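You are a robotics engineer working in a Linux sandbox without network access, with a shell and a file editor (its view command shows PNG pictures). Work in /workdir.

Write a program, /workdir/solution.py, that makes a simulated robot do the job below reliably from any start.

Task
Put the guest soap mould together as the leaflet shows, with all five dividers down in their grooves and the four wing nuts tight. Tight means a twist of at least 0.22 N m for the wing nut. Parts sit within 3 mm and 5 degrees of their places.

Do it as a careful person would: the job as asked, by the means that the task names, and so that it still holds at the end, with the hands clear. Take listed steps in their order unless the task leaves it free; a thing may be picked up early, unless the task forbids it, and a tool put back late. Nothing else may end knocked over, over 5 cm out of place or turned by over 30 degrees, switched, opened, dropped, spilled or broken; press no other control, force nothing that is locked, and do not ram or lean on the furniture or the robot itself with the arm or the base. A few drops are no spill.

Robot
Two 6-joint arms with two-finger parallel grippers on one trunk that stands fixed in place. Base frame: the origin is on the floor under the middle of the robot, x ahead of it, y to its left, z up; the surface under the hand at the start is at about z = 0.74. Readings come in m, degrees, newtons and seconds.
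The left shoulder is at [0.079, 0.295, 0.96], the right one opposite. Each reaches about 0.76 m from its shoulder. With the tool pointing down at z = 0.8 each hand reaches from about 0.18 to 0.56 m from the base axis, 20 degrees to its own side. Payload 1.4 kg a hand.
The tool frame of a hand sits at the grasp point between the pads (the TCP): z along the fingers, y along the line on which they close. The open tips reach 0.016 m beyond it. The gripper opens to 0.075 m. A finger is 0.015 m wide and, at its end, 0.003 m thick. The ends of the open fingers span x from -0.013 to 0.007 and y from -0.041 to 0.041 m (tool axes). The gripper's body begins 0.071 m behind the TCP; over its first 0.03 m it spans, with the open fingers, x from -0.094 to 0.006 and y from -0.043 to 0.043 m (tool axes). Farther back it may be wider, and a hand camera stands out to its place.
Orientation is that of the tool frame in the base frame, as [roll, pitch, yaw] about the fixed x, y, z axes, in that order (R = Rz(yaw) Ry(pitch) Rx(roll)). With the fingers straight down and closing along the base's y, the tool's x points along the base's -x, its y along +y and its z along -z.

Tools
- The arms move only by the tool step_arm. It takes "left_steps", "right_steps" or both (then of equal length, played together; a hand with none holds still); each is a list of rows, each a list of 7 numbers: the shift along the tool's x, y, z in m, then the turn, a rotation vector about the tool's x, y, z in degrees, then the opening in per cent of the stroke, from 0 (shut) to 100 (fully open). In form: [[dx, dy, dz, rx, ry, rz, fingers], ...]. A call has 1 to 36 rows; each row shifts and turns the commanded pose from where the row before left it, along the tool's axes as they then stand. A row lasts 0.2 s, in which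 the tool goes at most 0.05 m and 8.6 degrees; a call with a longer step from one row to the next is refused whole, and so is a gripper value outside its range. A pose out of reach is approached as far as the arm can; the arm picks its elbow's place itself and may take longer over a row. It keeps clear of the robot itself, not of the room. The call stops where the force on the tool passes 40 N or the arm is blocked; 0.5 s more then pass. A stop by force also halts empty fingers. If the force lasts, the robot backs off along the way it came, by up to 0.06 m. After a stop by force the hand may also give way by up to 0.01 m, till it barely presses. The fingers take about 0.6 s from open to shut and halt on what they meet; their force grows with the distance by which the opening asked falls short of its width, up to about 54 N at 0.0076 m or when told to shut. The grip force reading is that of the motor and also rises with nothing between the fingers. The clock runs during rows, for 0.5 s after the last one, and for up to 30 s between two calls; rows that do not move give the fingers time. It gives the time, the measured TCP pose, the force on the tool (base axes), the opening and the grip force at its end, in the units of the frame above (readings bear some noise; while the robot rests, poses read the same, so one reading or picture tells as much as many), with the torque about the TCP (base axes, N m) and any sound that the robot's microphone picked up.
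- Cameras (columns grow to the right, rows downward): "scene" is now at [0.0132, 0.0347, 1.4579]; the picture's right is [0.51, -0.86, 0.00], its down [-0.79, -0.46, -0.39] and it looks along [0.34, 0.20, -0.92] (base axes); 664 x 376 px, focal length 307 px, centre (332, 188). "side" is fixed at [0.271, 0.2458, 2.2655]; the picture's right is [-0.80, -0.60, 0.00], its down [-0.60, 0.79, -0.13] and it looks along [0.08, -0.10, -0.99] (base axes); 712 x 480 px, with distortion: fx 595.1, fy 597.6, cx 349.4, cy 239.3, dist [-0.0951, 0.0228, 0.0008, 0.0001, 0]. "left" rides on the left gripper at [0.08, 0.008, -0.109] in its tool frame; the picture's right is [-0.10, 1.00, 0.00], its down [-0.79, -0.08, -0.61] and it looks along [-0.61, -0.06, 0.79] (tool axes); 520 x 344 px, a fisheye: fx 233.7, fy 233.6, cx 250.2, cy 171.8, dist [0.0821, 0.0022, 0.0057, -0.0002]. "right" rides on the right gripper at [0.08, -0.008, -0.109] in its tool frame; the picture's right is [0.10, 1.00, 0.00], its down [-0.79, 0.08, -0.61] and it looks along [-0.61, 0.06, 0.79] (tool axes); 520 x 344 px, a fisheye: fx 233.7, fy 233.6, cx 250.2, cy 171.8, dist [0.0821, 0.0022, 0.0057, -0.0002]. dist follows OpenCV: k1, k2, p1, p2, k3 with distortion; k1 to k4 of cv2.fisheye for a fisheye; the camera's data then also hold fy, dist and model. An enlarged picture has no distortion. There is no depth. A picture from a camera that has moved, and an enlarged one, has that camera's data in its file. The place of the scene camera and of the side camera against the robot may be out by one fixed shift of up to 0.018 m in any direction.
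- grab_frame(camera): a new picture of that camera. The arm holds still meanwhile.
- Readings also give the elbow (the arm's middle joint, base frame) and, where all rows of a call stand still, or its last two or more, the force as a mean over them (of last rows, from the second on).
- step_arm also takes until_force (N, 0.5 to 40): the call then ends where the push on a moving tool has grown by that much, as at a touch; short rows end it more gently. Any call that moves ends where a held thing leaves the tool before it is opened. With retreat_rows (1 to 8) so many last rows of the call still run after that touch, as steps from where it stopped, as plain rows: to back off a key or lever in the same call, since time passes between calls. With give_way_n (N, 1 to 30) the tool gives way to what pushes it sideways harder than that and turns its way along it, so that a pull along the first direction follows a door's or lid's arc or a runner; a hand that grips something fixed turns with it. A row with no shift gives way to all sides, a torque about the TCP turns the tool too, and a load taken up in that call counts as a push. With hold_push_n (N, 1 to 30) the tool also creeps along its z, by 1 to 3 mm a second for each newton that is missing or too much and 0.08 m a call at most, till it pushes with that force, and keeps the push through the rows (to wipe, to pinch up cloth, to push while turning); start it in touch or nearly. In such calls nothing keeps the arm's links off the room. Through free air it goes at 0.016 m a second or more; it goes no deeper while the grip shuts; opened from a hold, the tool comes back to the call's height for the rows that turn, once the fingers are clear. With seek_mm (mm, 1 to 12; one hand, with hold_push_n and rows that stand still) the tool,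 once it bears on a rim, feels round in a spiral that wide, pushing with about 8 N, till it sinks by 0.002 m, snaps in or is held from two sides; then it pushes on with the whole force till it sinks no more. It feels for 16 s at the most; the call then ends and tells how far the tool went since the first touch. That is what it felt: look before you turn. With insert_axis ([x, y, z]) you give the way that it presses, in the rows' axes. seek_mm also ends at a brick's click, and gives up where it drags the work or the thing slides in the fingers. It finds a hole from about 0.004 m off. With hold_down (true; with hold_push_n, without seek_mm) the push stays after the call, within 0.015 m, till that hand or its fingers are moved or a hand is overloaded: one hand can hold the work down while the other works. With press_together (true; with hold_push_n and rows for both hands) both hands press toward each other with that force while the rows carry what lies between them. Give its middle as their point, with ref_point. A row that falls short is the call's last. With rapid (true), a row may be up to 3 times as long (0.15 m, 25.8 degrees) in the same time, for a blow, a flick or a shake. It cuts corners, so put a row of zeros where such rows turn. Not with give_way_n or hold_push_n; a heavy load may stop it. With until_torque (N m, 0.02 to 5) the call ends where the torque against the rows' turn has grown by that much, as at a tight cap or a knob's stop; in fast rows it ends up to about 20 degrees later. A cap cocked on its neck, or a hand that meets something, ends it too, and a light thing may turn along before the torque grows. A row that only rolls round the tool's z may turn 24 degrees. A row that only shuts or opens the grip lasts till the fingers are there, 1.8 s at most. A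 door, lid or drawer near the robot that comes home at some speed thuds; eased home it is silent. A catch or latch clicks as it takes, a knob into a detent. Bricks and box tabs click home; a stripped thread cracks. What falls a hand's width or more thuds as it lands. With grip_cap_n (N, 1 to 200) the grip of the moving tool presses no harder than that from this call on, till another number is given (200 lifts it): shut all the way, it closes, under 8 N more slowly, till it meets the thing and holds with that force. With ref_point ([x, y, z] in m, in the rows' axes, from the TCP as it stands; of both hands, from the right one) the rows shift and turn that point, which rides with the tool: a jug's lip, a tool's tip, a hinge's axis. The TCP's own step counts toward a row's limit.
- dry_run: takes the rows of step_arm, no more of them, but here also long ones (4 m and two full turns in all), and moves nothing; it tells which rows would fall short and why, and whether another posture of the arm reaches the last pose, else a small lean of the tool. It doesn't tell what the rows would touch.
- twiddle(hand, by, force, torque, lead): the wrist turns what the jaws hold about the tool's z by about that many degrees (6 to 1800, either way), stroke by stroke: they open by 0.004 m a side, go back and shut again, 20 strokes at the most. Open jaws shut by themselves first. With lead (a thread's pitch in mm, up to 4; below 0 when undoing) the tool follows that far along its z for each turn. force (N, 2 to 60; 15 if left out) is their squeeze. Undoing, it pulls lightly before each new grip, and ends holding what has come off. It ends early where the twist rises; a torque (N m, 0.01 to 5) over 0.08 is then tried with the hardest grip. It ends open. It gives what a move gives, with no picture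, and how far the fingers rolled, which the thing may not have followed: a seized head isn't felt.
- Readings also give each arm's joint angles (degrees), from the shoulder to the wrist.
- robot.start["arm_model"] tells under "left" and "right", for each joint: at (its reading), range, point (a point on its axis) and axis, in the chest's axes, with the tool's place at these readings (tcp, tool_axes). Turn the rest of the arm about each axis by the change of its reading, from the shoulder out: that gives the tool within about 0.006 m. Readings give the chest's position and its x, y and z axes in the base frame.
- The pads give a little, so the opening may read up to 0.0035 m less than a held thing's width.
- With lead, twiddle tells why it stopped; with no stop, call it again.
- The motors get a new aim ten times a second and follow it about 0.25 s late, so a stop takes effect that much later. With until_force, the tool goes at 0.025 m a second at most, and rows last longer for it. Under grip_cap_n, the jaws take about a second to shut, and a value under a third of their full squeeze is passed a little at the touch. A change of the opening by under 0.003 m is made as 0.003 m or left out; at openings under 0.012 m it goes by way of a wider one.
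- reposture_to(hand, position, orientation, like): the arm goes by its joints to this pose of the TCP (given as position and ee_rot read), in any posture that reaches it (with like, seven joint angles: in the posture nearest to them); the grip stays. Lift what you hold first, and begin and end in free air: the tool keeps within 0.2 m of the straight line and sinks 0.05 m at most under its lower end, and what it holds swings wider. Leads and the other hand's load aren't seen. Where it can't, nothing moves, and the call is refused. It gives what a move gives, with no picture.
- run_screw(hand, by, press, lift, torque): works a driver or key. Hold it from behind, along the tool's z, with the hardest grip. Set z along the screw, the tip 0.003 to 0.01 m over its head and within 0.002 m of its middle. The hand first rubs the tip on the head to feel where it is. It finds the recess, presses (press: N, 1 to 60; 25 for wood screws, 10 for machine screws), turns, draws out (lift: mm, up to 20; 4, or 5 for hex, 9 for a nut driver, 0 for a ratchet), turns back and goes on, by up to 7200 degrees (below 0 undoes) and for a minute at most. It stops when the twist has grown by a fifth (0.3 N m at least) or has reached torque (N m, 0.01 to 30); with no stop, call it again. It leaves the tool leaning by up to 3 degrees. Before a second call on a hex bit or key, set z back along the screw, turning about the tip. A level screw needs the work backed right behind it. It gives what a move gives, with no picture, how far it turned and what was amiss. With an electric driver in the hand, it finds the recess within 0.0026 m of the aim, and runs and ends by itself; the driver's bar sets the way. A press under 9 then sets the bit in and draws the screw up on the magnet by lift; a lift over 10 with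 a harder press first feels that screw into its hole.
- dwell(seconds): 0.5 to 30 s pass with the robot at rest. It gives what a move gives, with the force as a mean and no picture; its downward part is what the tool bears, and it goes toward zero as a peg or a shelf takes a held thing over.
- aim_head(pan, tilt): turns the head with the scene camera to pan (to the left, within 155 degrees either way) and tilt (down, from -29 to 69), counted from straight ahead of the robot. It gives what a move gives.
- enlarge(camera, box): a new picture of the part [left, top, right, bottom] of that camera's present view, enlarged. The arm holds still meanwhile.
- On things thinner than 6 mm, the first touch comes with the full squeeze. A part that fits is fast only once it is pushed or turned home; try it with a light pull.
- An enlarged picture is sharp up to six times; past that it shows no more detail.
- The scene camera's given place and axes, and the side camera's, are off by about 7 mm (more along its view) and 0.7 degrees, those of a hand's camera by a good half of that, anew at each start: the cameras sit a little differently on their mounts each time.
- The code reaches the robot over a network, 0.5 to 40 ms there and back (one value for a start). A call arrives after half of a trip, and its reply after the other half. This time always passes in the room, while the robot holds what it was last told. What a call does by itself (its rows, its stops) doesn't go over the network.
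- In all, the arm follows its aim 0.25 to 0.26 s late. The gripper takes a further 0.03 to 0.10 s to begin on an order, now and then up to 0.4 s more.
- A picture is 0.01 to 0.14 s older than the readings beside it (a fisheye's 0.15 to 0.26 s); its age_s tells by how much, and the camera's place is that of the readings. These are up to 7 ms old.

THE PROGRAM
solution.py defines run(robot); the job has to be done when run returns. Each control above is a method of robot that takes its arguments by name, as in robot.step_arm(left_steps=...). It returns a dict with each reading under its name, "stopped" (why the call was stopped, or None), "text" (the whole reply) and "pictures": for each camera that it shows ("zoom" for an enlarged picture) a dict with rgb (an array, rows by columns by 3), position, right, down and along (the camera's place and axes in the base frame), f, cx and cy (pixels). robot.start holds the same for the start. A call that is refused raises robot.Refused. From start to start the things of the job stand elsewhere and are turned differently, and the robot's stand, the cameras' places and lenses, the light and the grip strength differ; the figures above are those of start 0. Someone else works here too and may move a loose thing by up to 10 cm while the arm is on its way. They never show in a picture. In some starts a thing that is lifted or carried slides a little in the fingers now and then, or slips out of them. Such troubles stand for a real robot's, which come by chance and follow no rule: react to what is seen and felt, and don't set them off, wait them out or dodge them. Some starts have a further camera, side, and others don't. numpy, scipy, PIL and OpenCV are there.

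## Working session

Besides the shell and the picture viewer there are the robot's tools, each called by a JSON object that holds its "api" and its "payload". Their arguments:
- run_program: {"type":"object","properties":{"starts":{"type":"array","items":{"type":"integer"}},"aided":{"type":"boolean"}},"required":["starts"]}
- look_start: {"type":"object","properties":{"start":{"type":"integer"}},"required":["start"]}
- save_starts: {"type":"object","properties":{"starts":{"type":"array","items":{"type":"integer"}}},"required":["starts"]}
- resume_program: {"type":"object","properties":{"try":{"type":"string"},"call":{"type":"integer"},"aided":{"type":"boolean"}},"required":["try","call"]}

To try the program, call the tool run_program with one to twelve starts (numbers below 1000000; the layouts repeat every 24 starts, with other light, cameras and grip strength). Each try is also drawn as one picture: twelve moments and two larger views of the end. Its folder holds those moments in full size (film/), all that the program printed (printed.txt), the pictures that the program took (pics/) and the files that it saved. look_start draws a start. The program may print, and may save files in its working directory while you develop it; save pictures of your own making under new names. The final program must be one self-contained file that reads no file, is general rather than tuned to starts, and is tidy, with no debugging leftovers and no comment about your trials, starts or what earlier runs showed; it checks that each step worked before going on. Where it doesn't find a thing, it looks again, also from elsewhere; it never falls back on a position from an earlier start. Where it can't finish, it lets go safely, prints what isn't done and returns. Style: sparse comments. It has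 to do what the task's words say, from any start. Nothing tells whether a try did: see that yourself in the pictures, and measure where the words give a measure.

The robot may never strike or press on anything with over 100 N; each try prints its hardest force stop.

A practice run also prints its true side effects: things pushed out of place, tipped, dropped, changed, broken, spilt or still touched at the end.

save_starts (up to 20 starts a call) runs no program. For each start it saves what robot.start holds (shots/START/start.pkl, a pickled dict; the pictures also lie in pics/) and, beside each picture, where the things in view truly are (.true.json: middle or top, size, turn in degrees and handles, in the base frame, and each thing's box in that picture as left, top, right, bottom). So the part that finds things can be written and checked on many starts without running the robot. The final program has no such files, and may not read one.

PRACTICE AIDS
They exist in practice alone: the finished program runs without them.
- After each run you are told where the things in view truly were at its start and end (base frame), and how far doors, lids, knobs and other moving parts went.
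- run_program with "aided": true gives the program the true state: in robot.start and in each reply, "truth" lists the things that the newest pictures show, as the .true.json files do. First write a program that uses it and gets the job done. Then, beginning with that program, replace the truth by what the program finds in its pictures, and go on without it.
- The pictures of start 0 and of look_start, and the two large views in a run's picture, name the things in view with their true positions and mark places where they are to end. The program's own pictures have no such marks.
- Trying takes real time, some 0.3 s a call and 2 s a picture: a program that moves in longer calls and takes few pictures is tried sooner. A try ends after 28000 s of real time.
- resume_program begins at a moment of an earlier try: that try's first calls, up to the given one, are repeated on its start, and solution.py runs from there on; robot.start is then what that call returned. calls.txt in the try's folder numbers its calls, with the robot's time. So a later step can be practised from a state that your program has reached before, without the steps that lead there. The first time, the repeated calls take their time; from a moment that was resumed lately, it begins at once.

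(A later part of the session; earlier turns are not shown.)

View /tmp/m0.png

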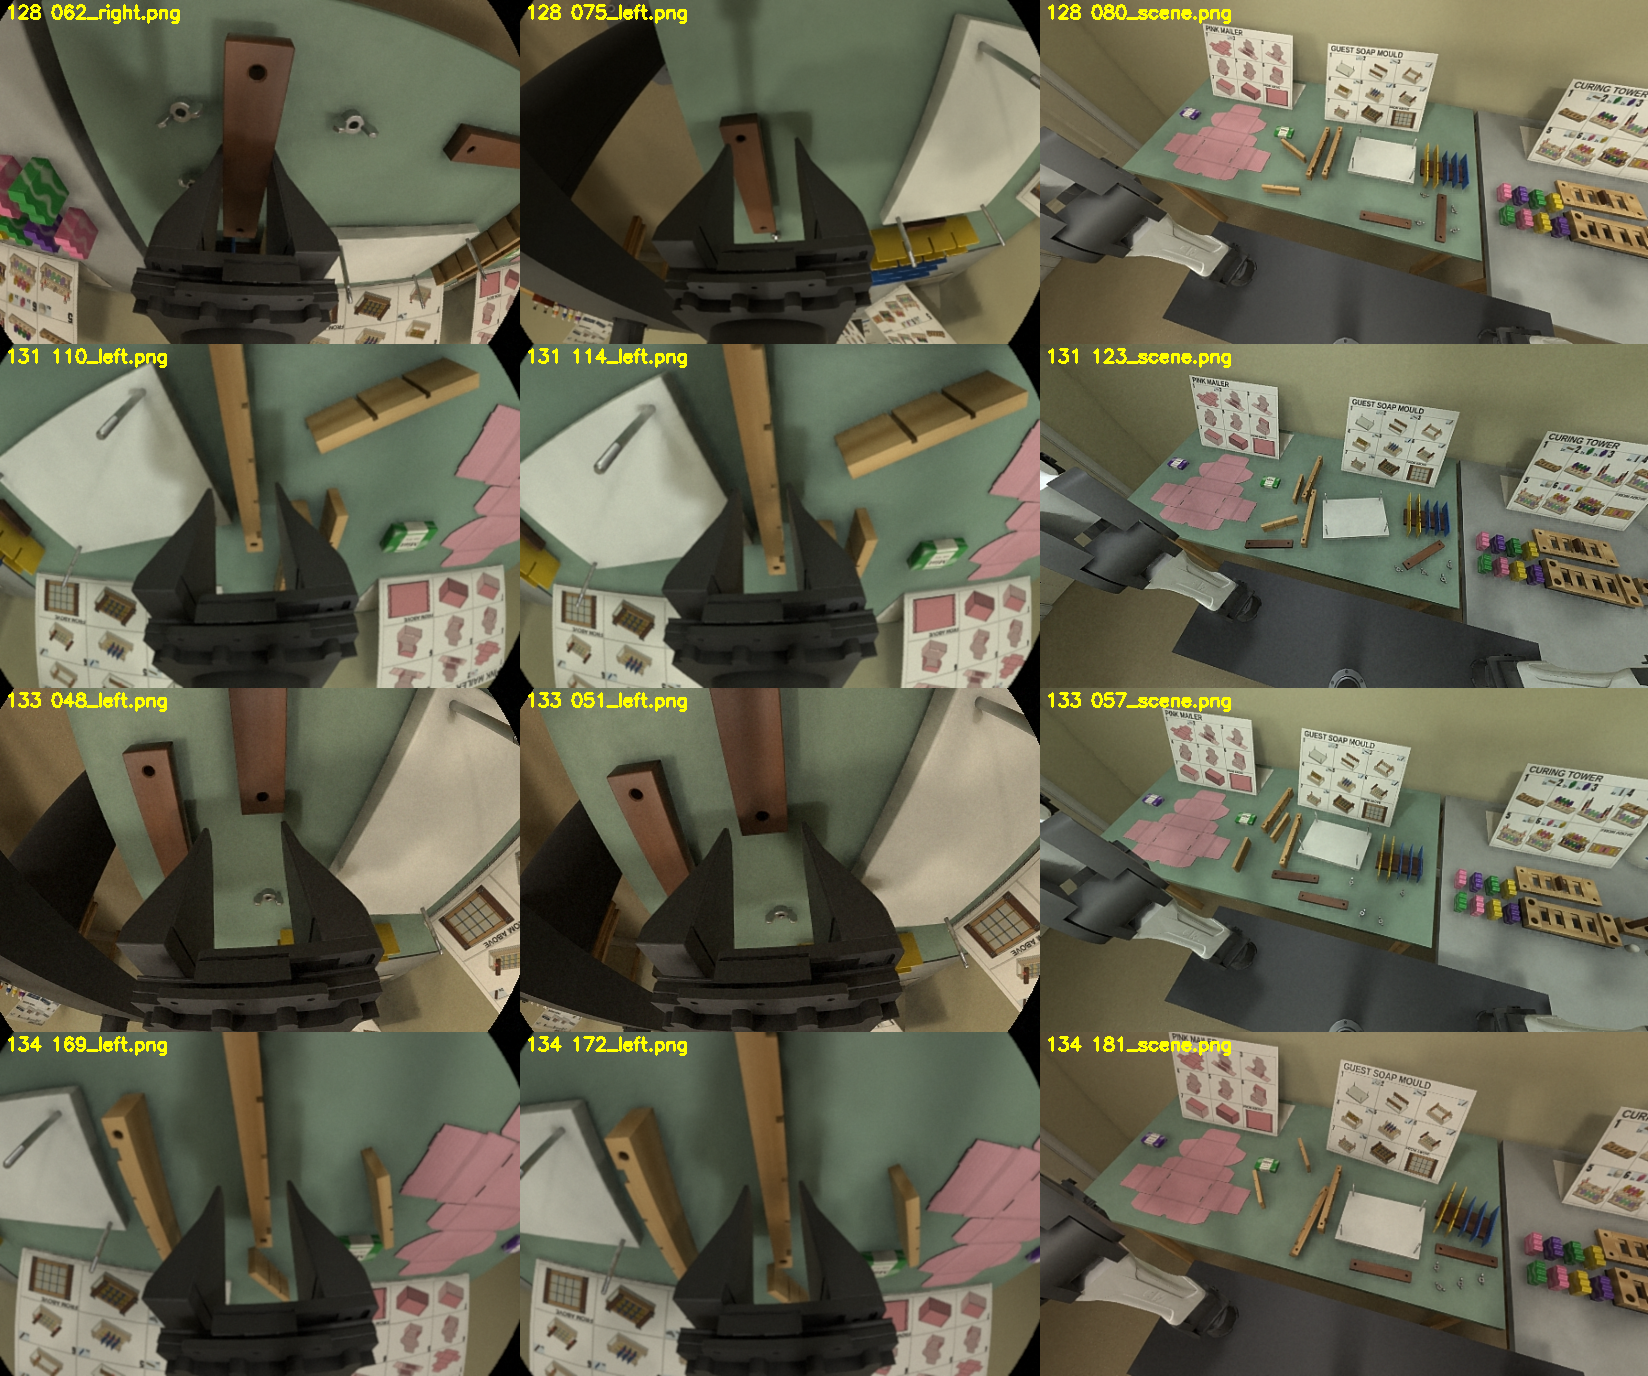

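```bash
cd /workdir; cmp solution.py dev/built.py && echo same; wc -l solution.py; ls -la /tmp/m*.png
```

```text
same
2722 solution.py
-rw-r--r-- 1 agent agent 3289553 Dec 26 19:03 /tmp/m0.png
-rw-r--r-- 1 agent agent 2314293 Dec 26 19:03 /tmp/m1.png
-rw-r--r-- 1 agent agent 2521091 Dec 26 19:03 /tmp/m2.png
-rw-r--r-- 1 agent agent 2443546 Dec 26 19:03 /tmp/m3.png
```

View /tmp/m1.png

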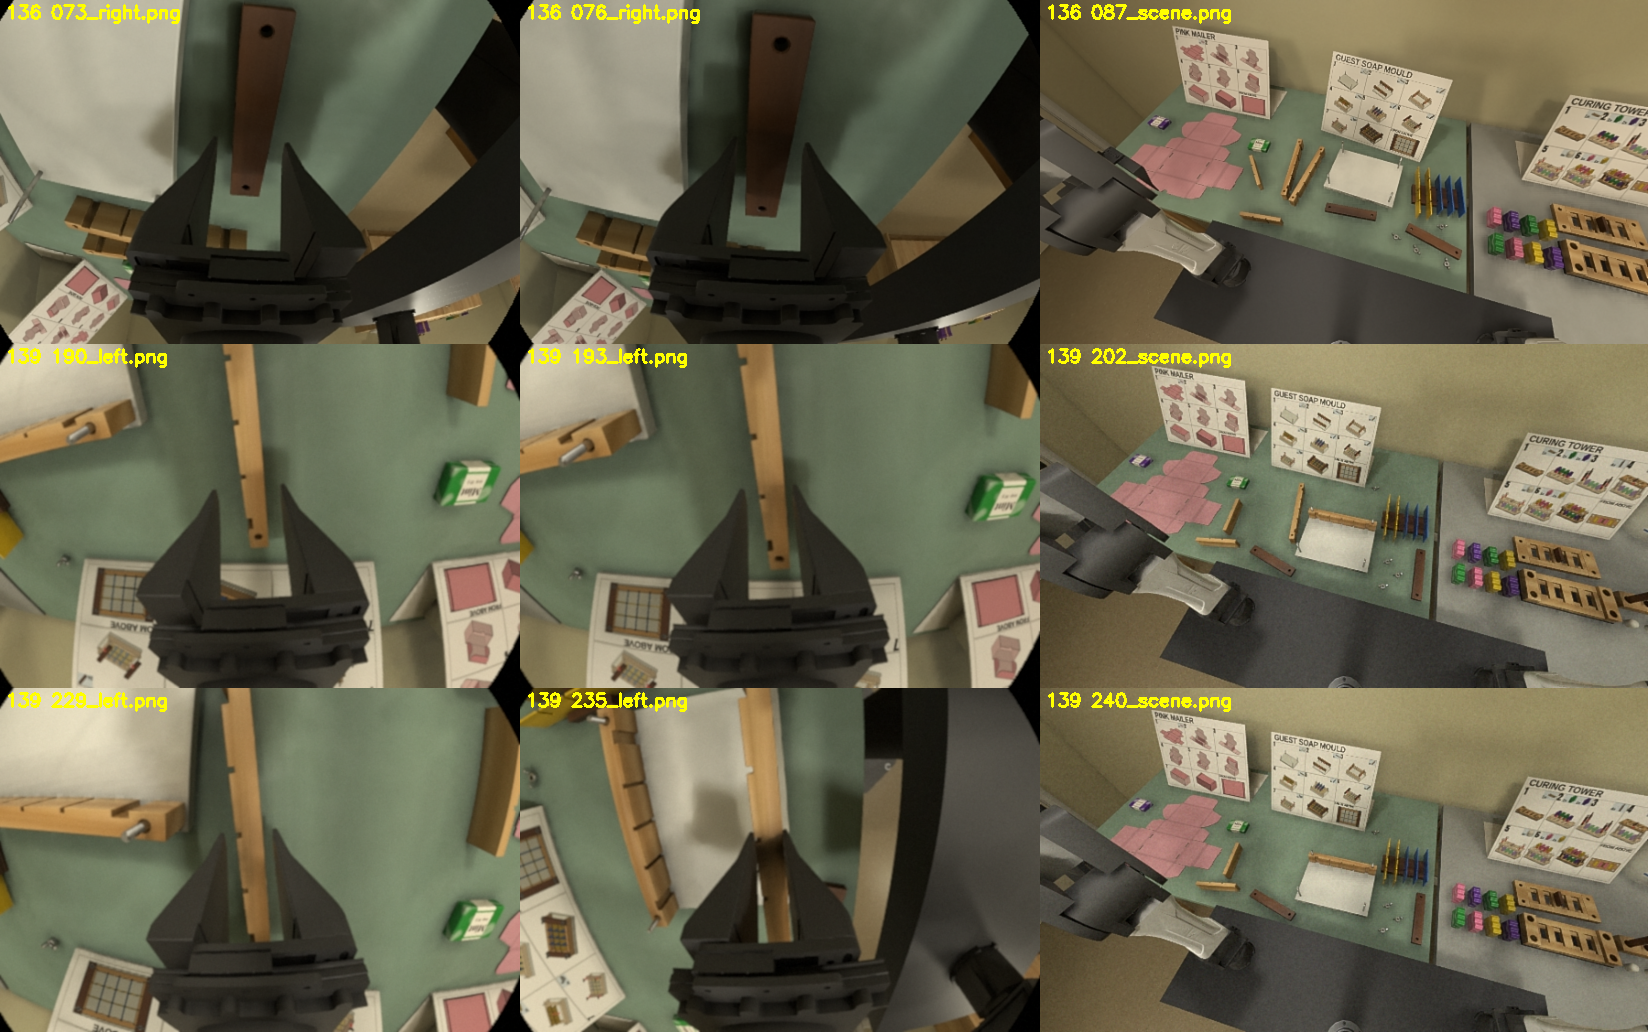

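View /tmp/m2.png

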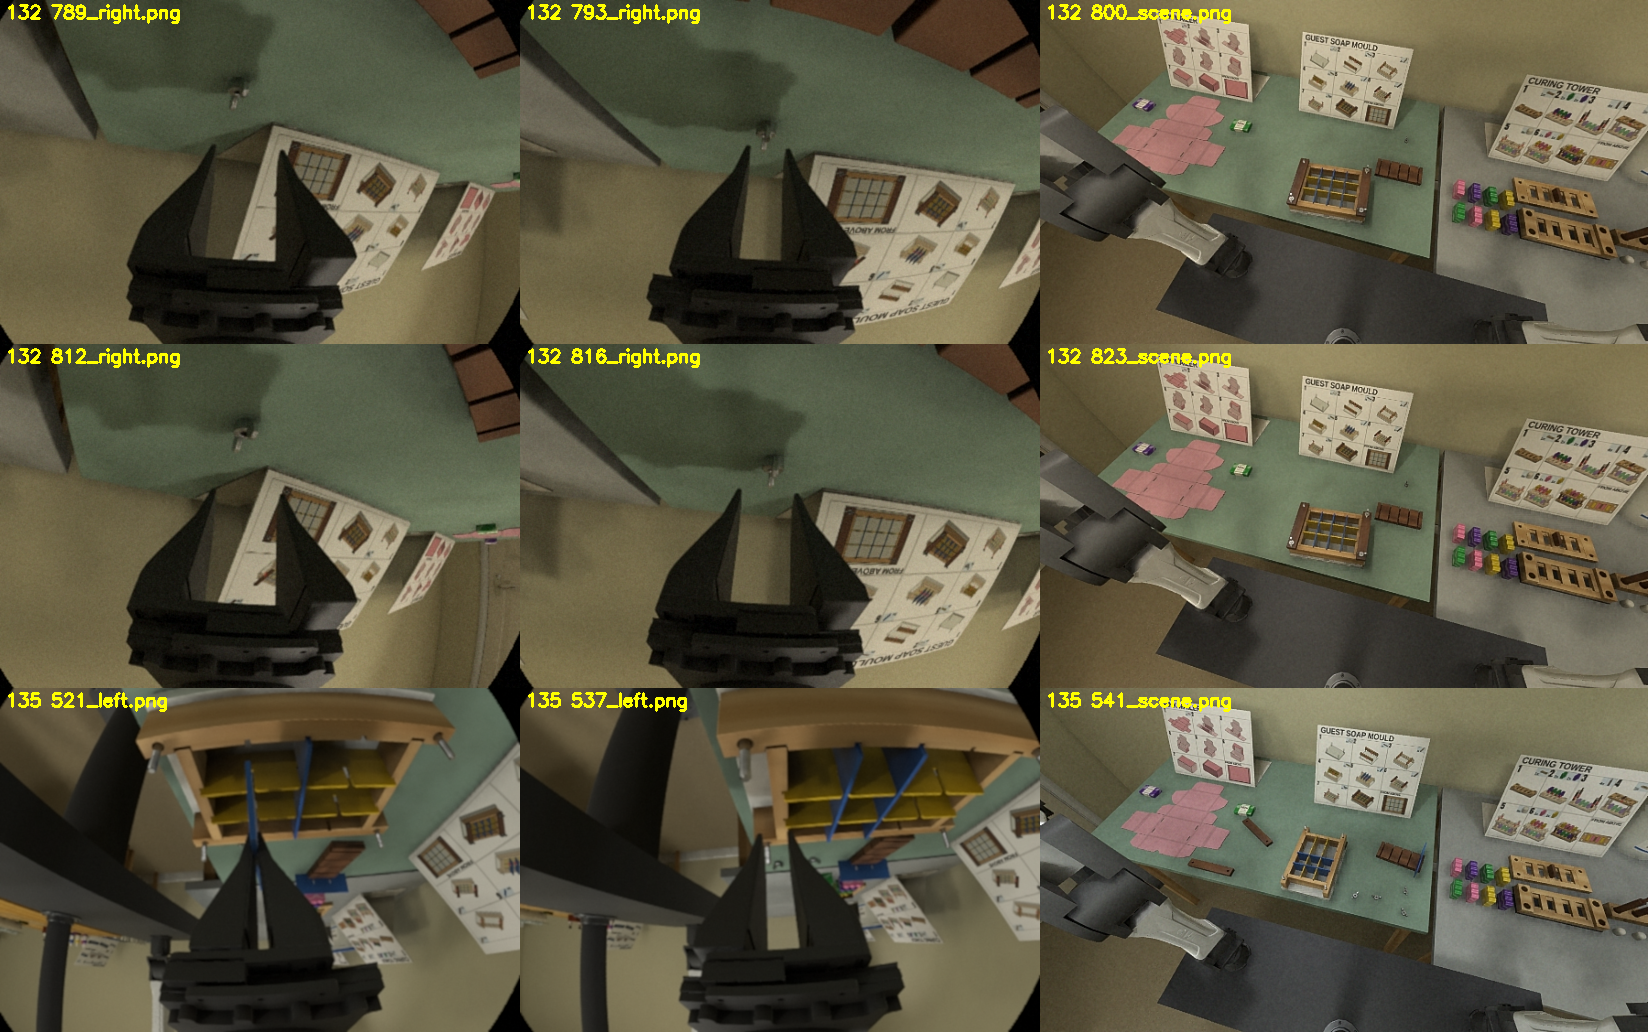

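View /tmp/m3.png

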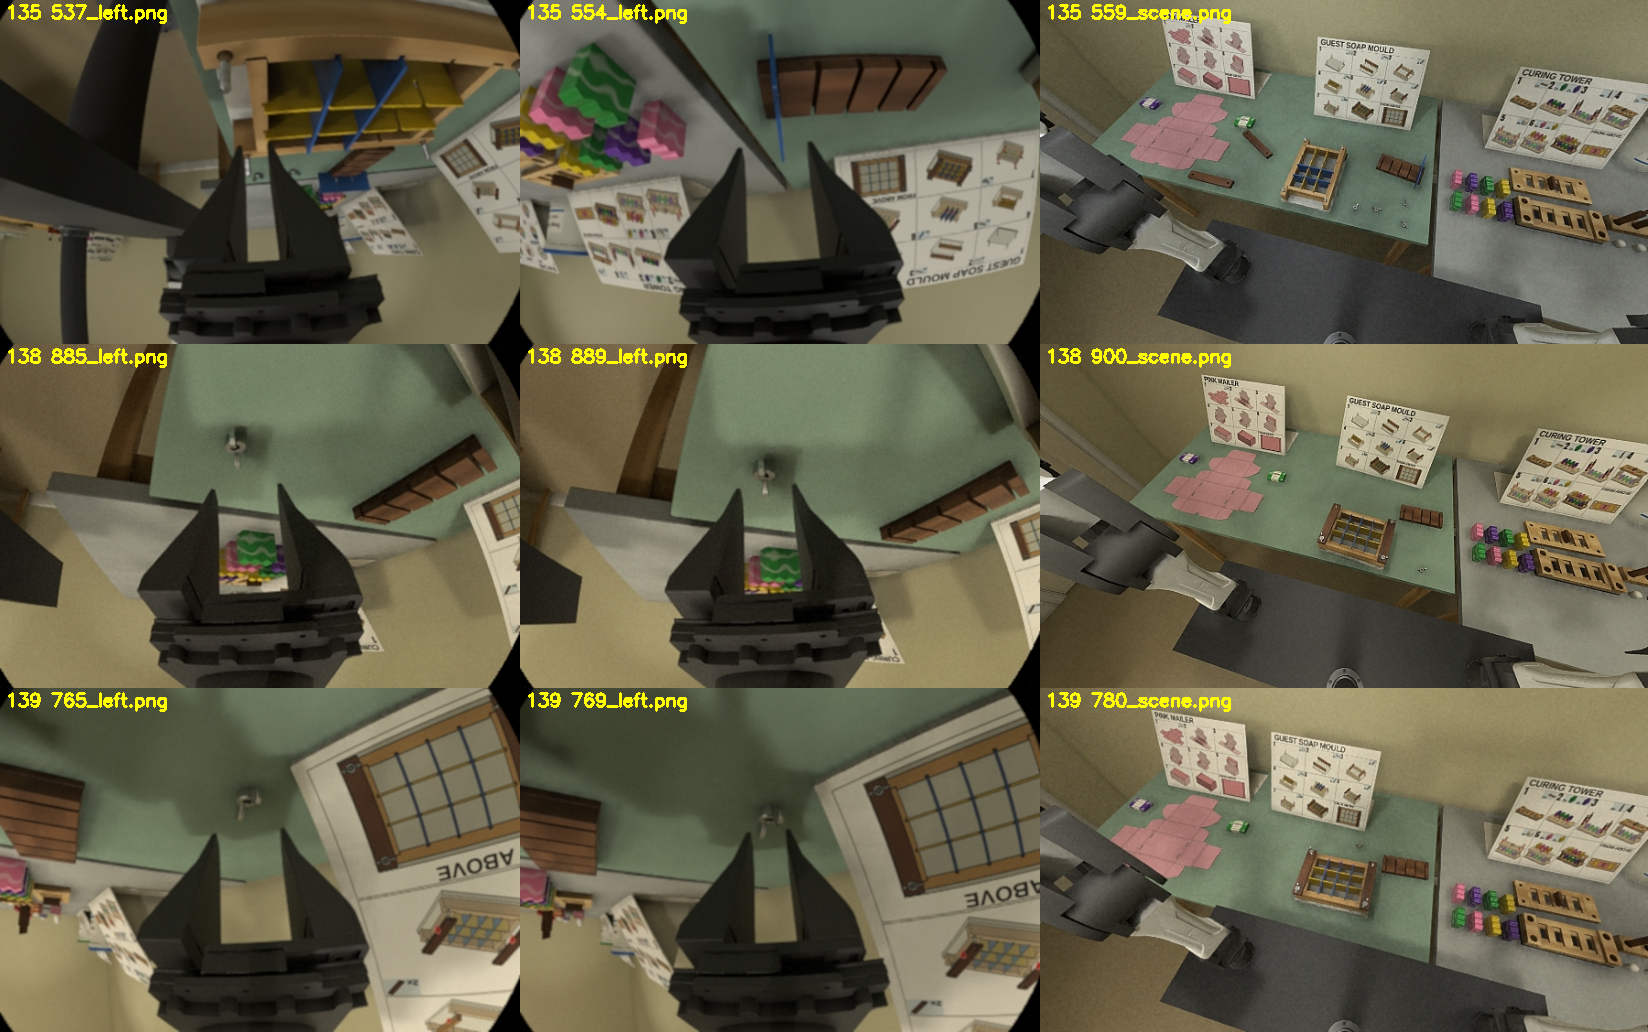

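```bash
cd /workdir; ls; ls -d */*050* 2>/dev/null | head -20; ls -d *050* 2>/dev/null | head -20
```

```text
data
dev
pics
runs
shots
solution.py
src
src_032
src_035
src_036
src_037
src_041
src_050
start0
runs/050_start128
runs/050_start129
runs/050_start130
runs/050_start131
runs/050_start132
runs/050_start133
runs/050_start134
runs/050_start135
runs/050_start136
runs/050_start137
runs/050_start138
runs/050_start139
src_050
```

```bash
cd /workdir; ls runs/050_start139 | head; head -c 1200 runs/050_start139/calls.txt; echo; for d in runs/050_start*; do echo "$d: calls $(wc -l < $d/calls.txt)  slips/thuds: $(grep -ciE 'slip|slid|thud|left the|leaves|dropp|fell' $d/calls.txt)"; done; grep -iE 'slip|slid|thud|left the|leaves|dropp|fell' runs/050_start*/calls.txt | cut -c1-300 | head -30
```

```text
calls.txt
film
film.png
pics
printed.txt
solution.py
1 3.5 s step_arm
2 4.5 s aim_head
3 4.6 s grab_frame
4 4.6 s enlarge
5 4.7 s enlarge
6 4.8 s enlarge
7 4.9 s enlarge
8 5.0 s enlarge
9 5.1 s enlarge
10 5.1 s enlarge
11 5.3 s enlarge
12 5.3 s enlarge
13 41.5 s step_arm
14 42.4 s step_arm
15 42.5 s grab_frame
16 42.5 s enlarge
17 42.6 s enlarge
18 43.4 s grab_frame
19 49.3 s step_arm
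20 50.3 s step_arm
21 50.3 s grab_frame
22 56.1 s step_arm
23 57.1 s step_arm
24 57.1 s grab_frame
25 64.4 s step_arm
26 70.4 s step_arm
27 71.3 s step_arm
28 71.3 s grab_frame
29 71.4 s enlarge
30 71.5 s enlarge
31 72.2 s grab_frame
32 75.8 s step_arm
33 76.7 s step_arm
34 76.7 s grab_frame
35 80.9 s step_arm
36 81.8 s step_arm
37 81.9 s grab_frame
38 116.8 s step_arm
39 125.7 s step_arm
40 126.7 s step_arm
41 127.7 s step_arm
42 127.7 s grab_frame
43 130.0 s step_arm
44 130.9 s step_arm
45 131.0 s grab_frame
46 133.0 s step_arm
47 134.3 s step_arm
48 135.9 s step_arm
49 141.6 s step_arm
50 142.6 s step_arm
51 142.6 s grab_frame
52 142.7 s enlarge
53 145.2 s step_arm
54 146.4 s step_arm
55 147.3 s step_arm
56 149.1 s step_arm
57 150.5 s step_arm
58 163.6 s step_arm
59 171.8 s step_arm
60 172.8 s step_arm
61 172.8 s grab_frame
62 172.9 s enlarge
63 177.
runs/050_start128: calls 840  slips/thuds: 0
runs/050_start129: calls 861  slips/thuds: 0
runs/050_start130: calls 925  slips/thuds: 0
runs/050_start131: calls 772  slips/thuds: 0
runs/050_start132: calls 871  slips/thuds: 0
runs/050_start133: calls 827  slips/thuds: 0
runs/050_start134: calls 824  slips/thuds: 0
runs/050_start135: calls 924  slips/thuds: 0
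runs/050_start136: calls 858  slips/thuds: 0
runs/050_start137: calls 849  slips/thuds: 0
runs/050_start138: calls 938  slips/thuds: 0
runs/050_start139: calls 803  slips/thuds: 0
```

```bash
cd /workdir; ls runs/050_start139/pics | grep -v json | awk -F_ '$1>=185 && $1<=290' | tr '\n' ' '; echo; grep -n "aim_head" runs/050_start139/calls.txt | cut -c1-160
```

```text
186_left.png 190_left.png 193_left.png 202_scene.png 203_zoom.png 204_zoom.png 205_zoom.png 206_zoom.png 207_zoom.png 208_zoom.png 209_zoom.png 210_zoom.png 211_zoom.png 214_left.png 218_left.png 221_left.png 226_left.png 229_left.png 235_left.png 236_zoom.png 240_scene.png 241_zoom.png 242_zoom.png 243_zoom.png 244_zoom.png 245_zoom.png 246_zoom.png 247_zoom.png 248_zoom.png 249_zoom.png 252_left.png 253_zoom.png 261_left.png 265_left.png 271_left.png 272_zoom.png 287_left.png 290_left.png 
2:2 4.5 s aim_head
```

```bash
cd /workdir; python3 - <<'E'
import cv2, numpy as np
d='runs/050_start139/pics/'
n=['229_left','235_left','236_zoom','240_scene','252_left','253_zoom','261_left','265_left','271_left']
im=[]
for k in n:
    a=cv2.resize(cv2.imread(d+k+'.png'),(520,344)); cv2.putText(a,k,(5,20),0,0.6,(0,255,255),2); im.append(a)
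cv2.imwrite('/tmp/m4.png',np.vstack([np.hstack(im[i:i+3]) for i in (0,3,6)]))
E
grep -nE "open\(|import |truth|start[0-9]|TODO|DEBUG|imwrite|pickle" solution.py | head -20; grep -c "#" solution.py; grep -n "print(" solution.py
```

```text
2:from contextlib import suppress
3:from functools import cached_property, lru_cache
4:from itertools import product
6:import cv2
7:import numpy as np
8:from scipy.ndimage import label
9:from scipy.optimize import linear_sum_assignment
10:from scipy.spatial import ConvexHull, cKDTree
11:from scipy.spatial.transform import Rotation
12
2716:            print(f"Not done: {count} x {SHAPES[kind].name}")
```

View /tmp/m4.png

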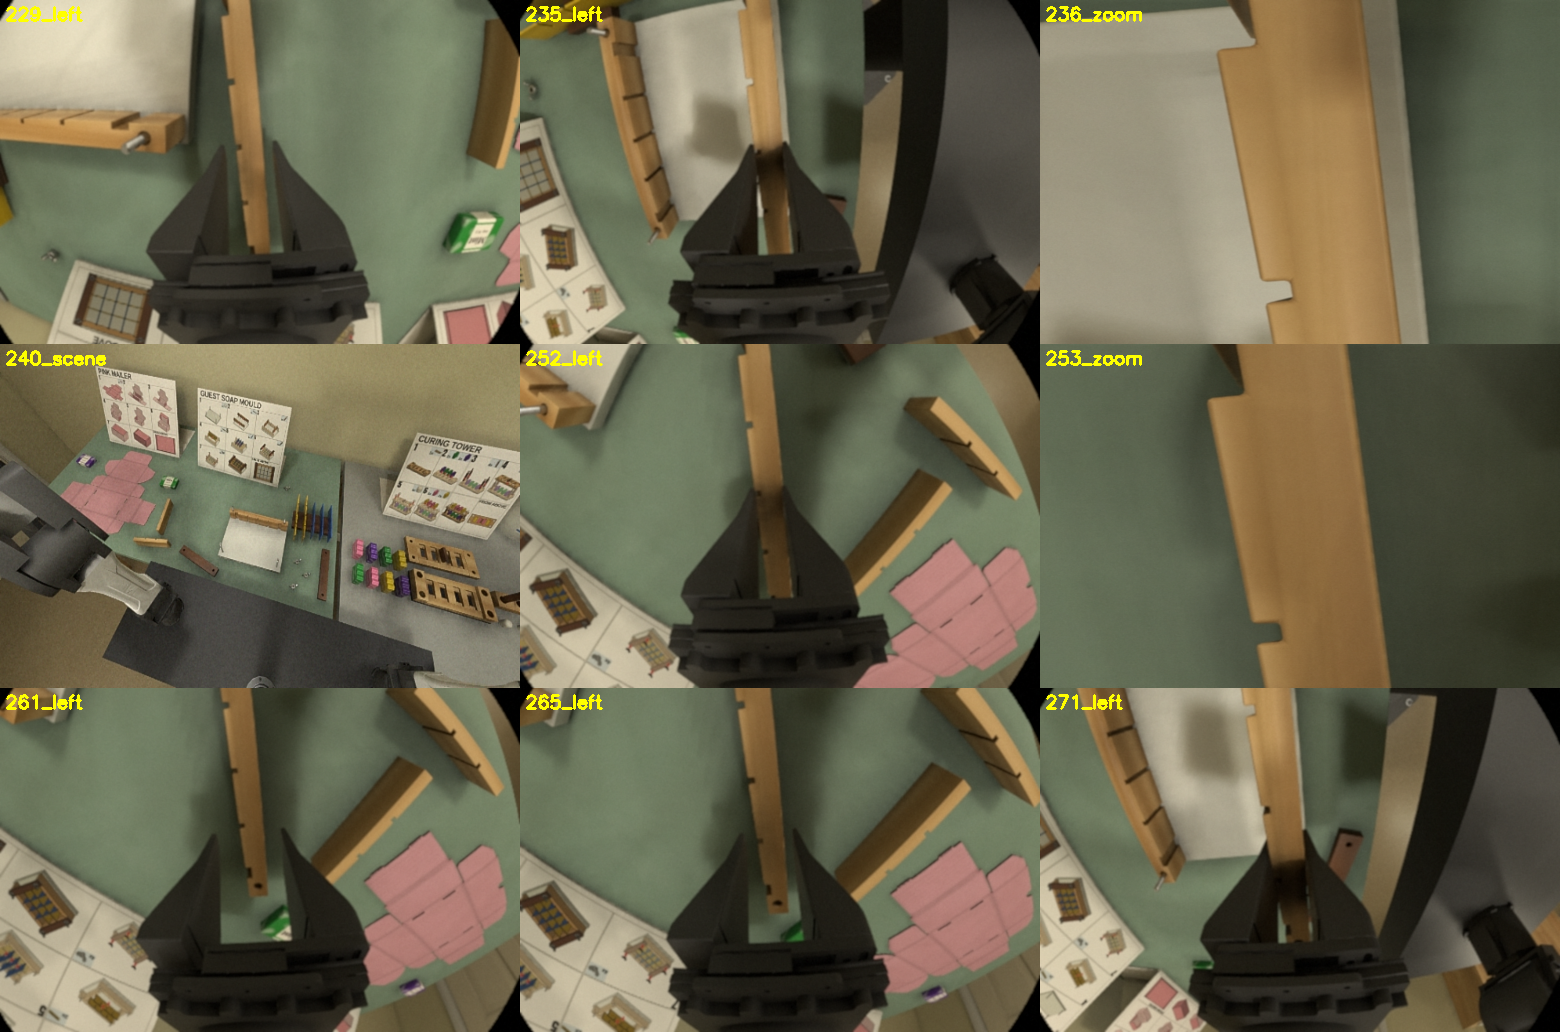

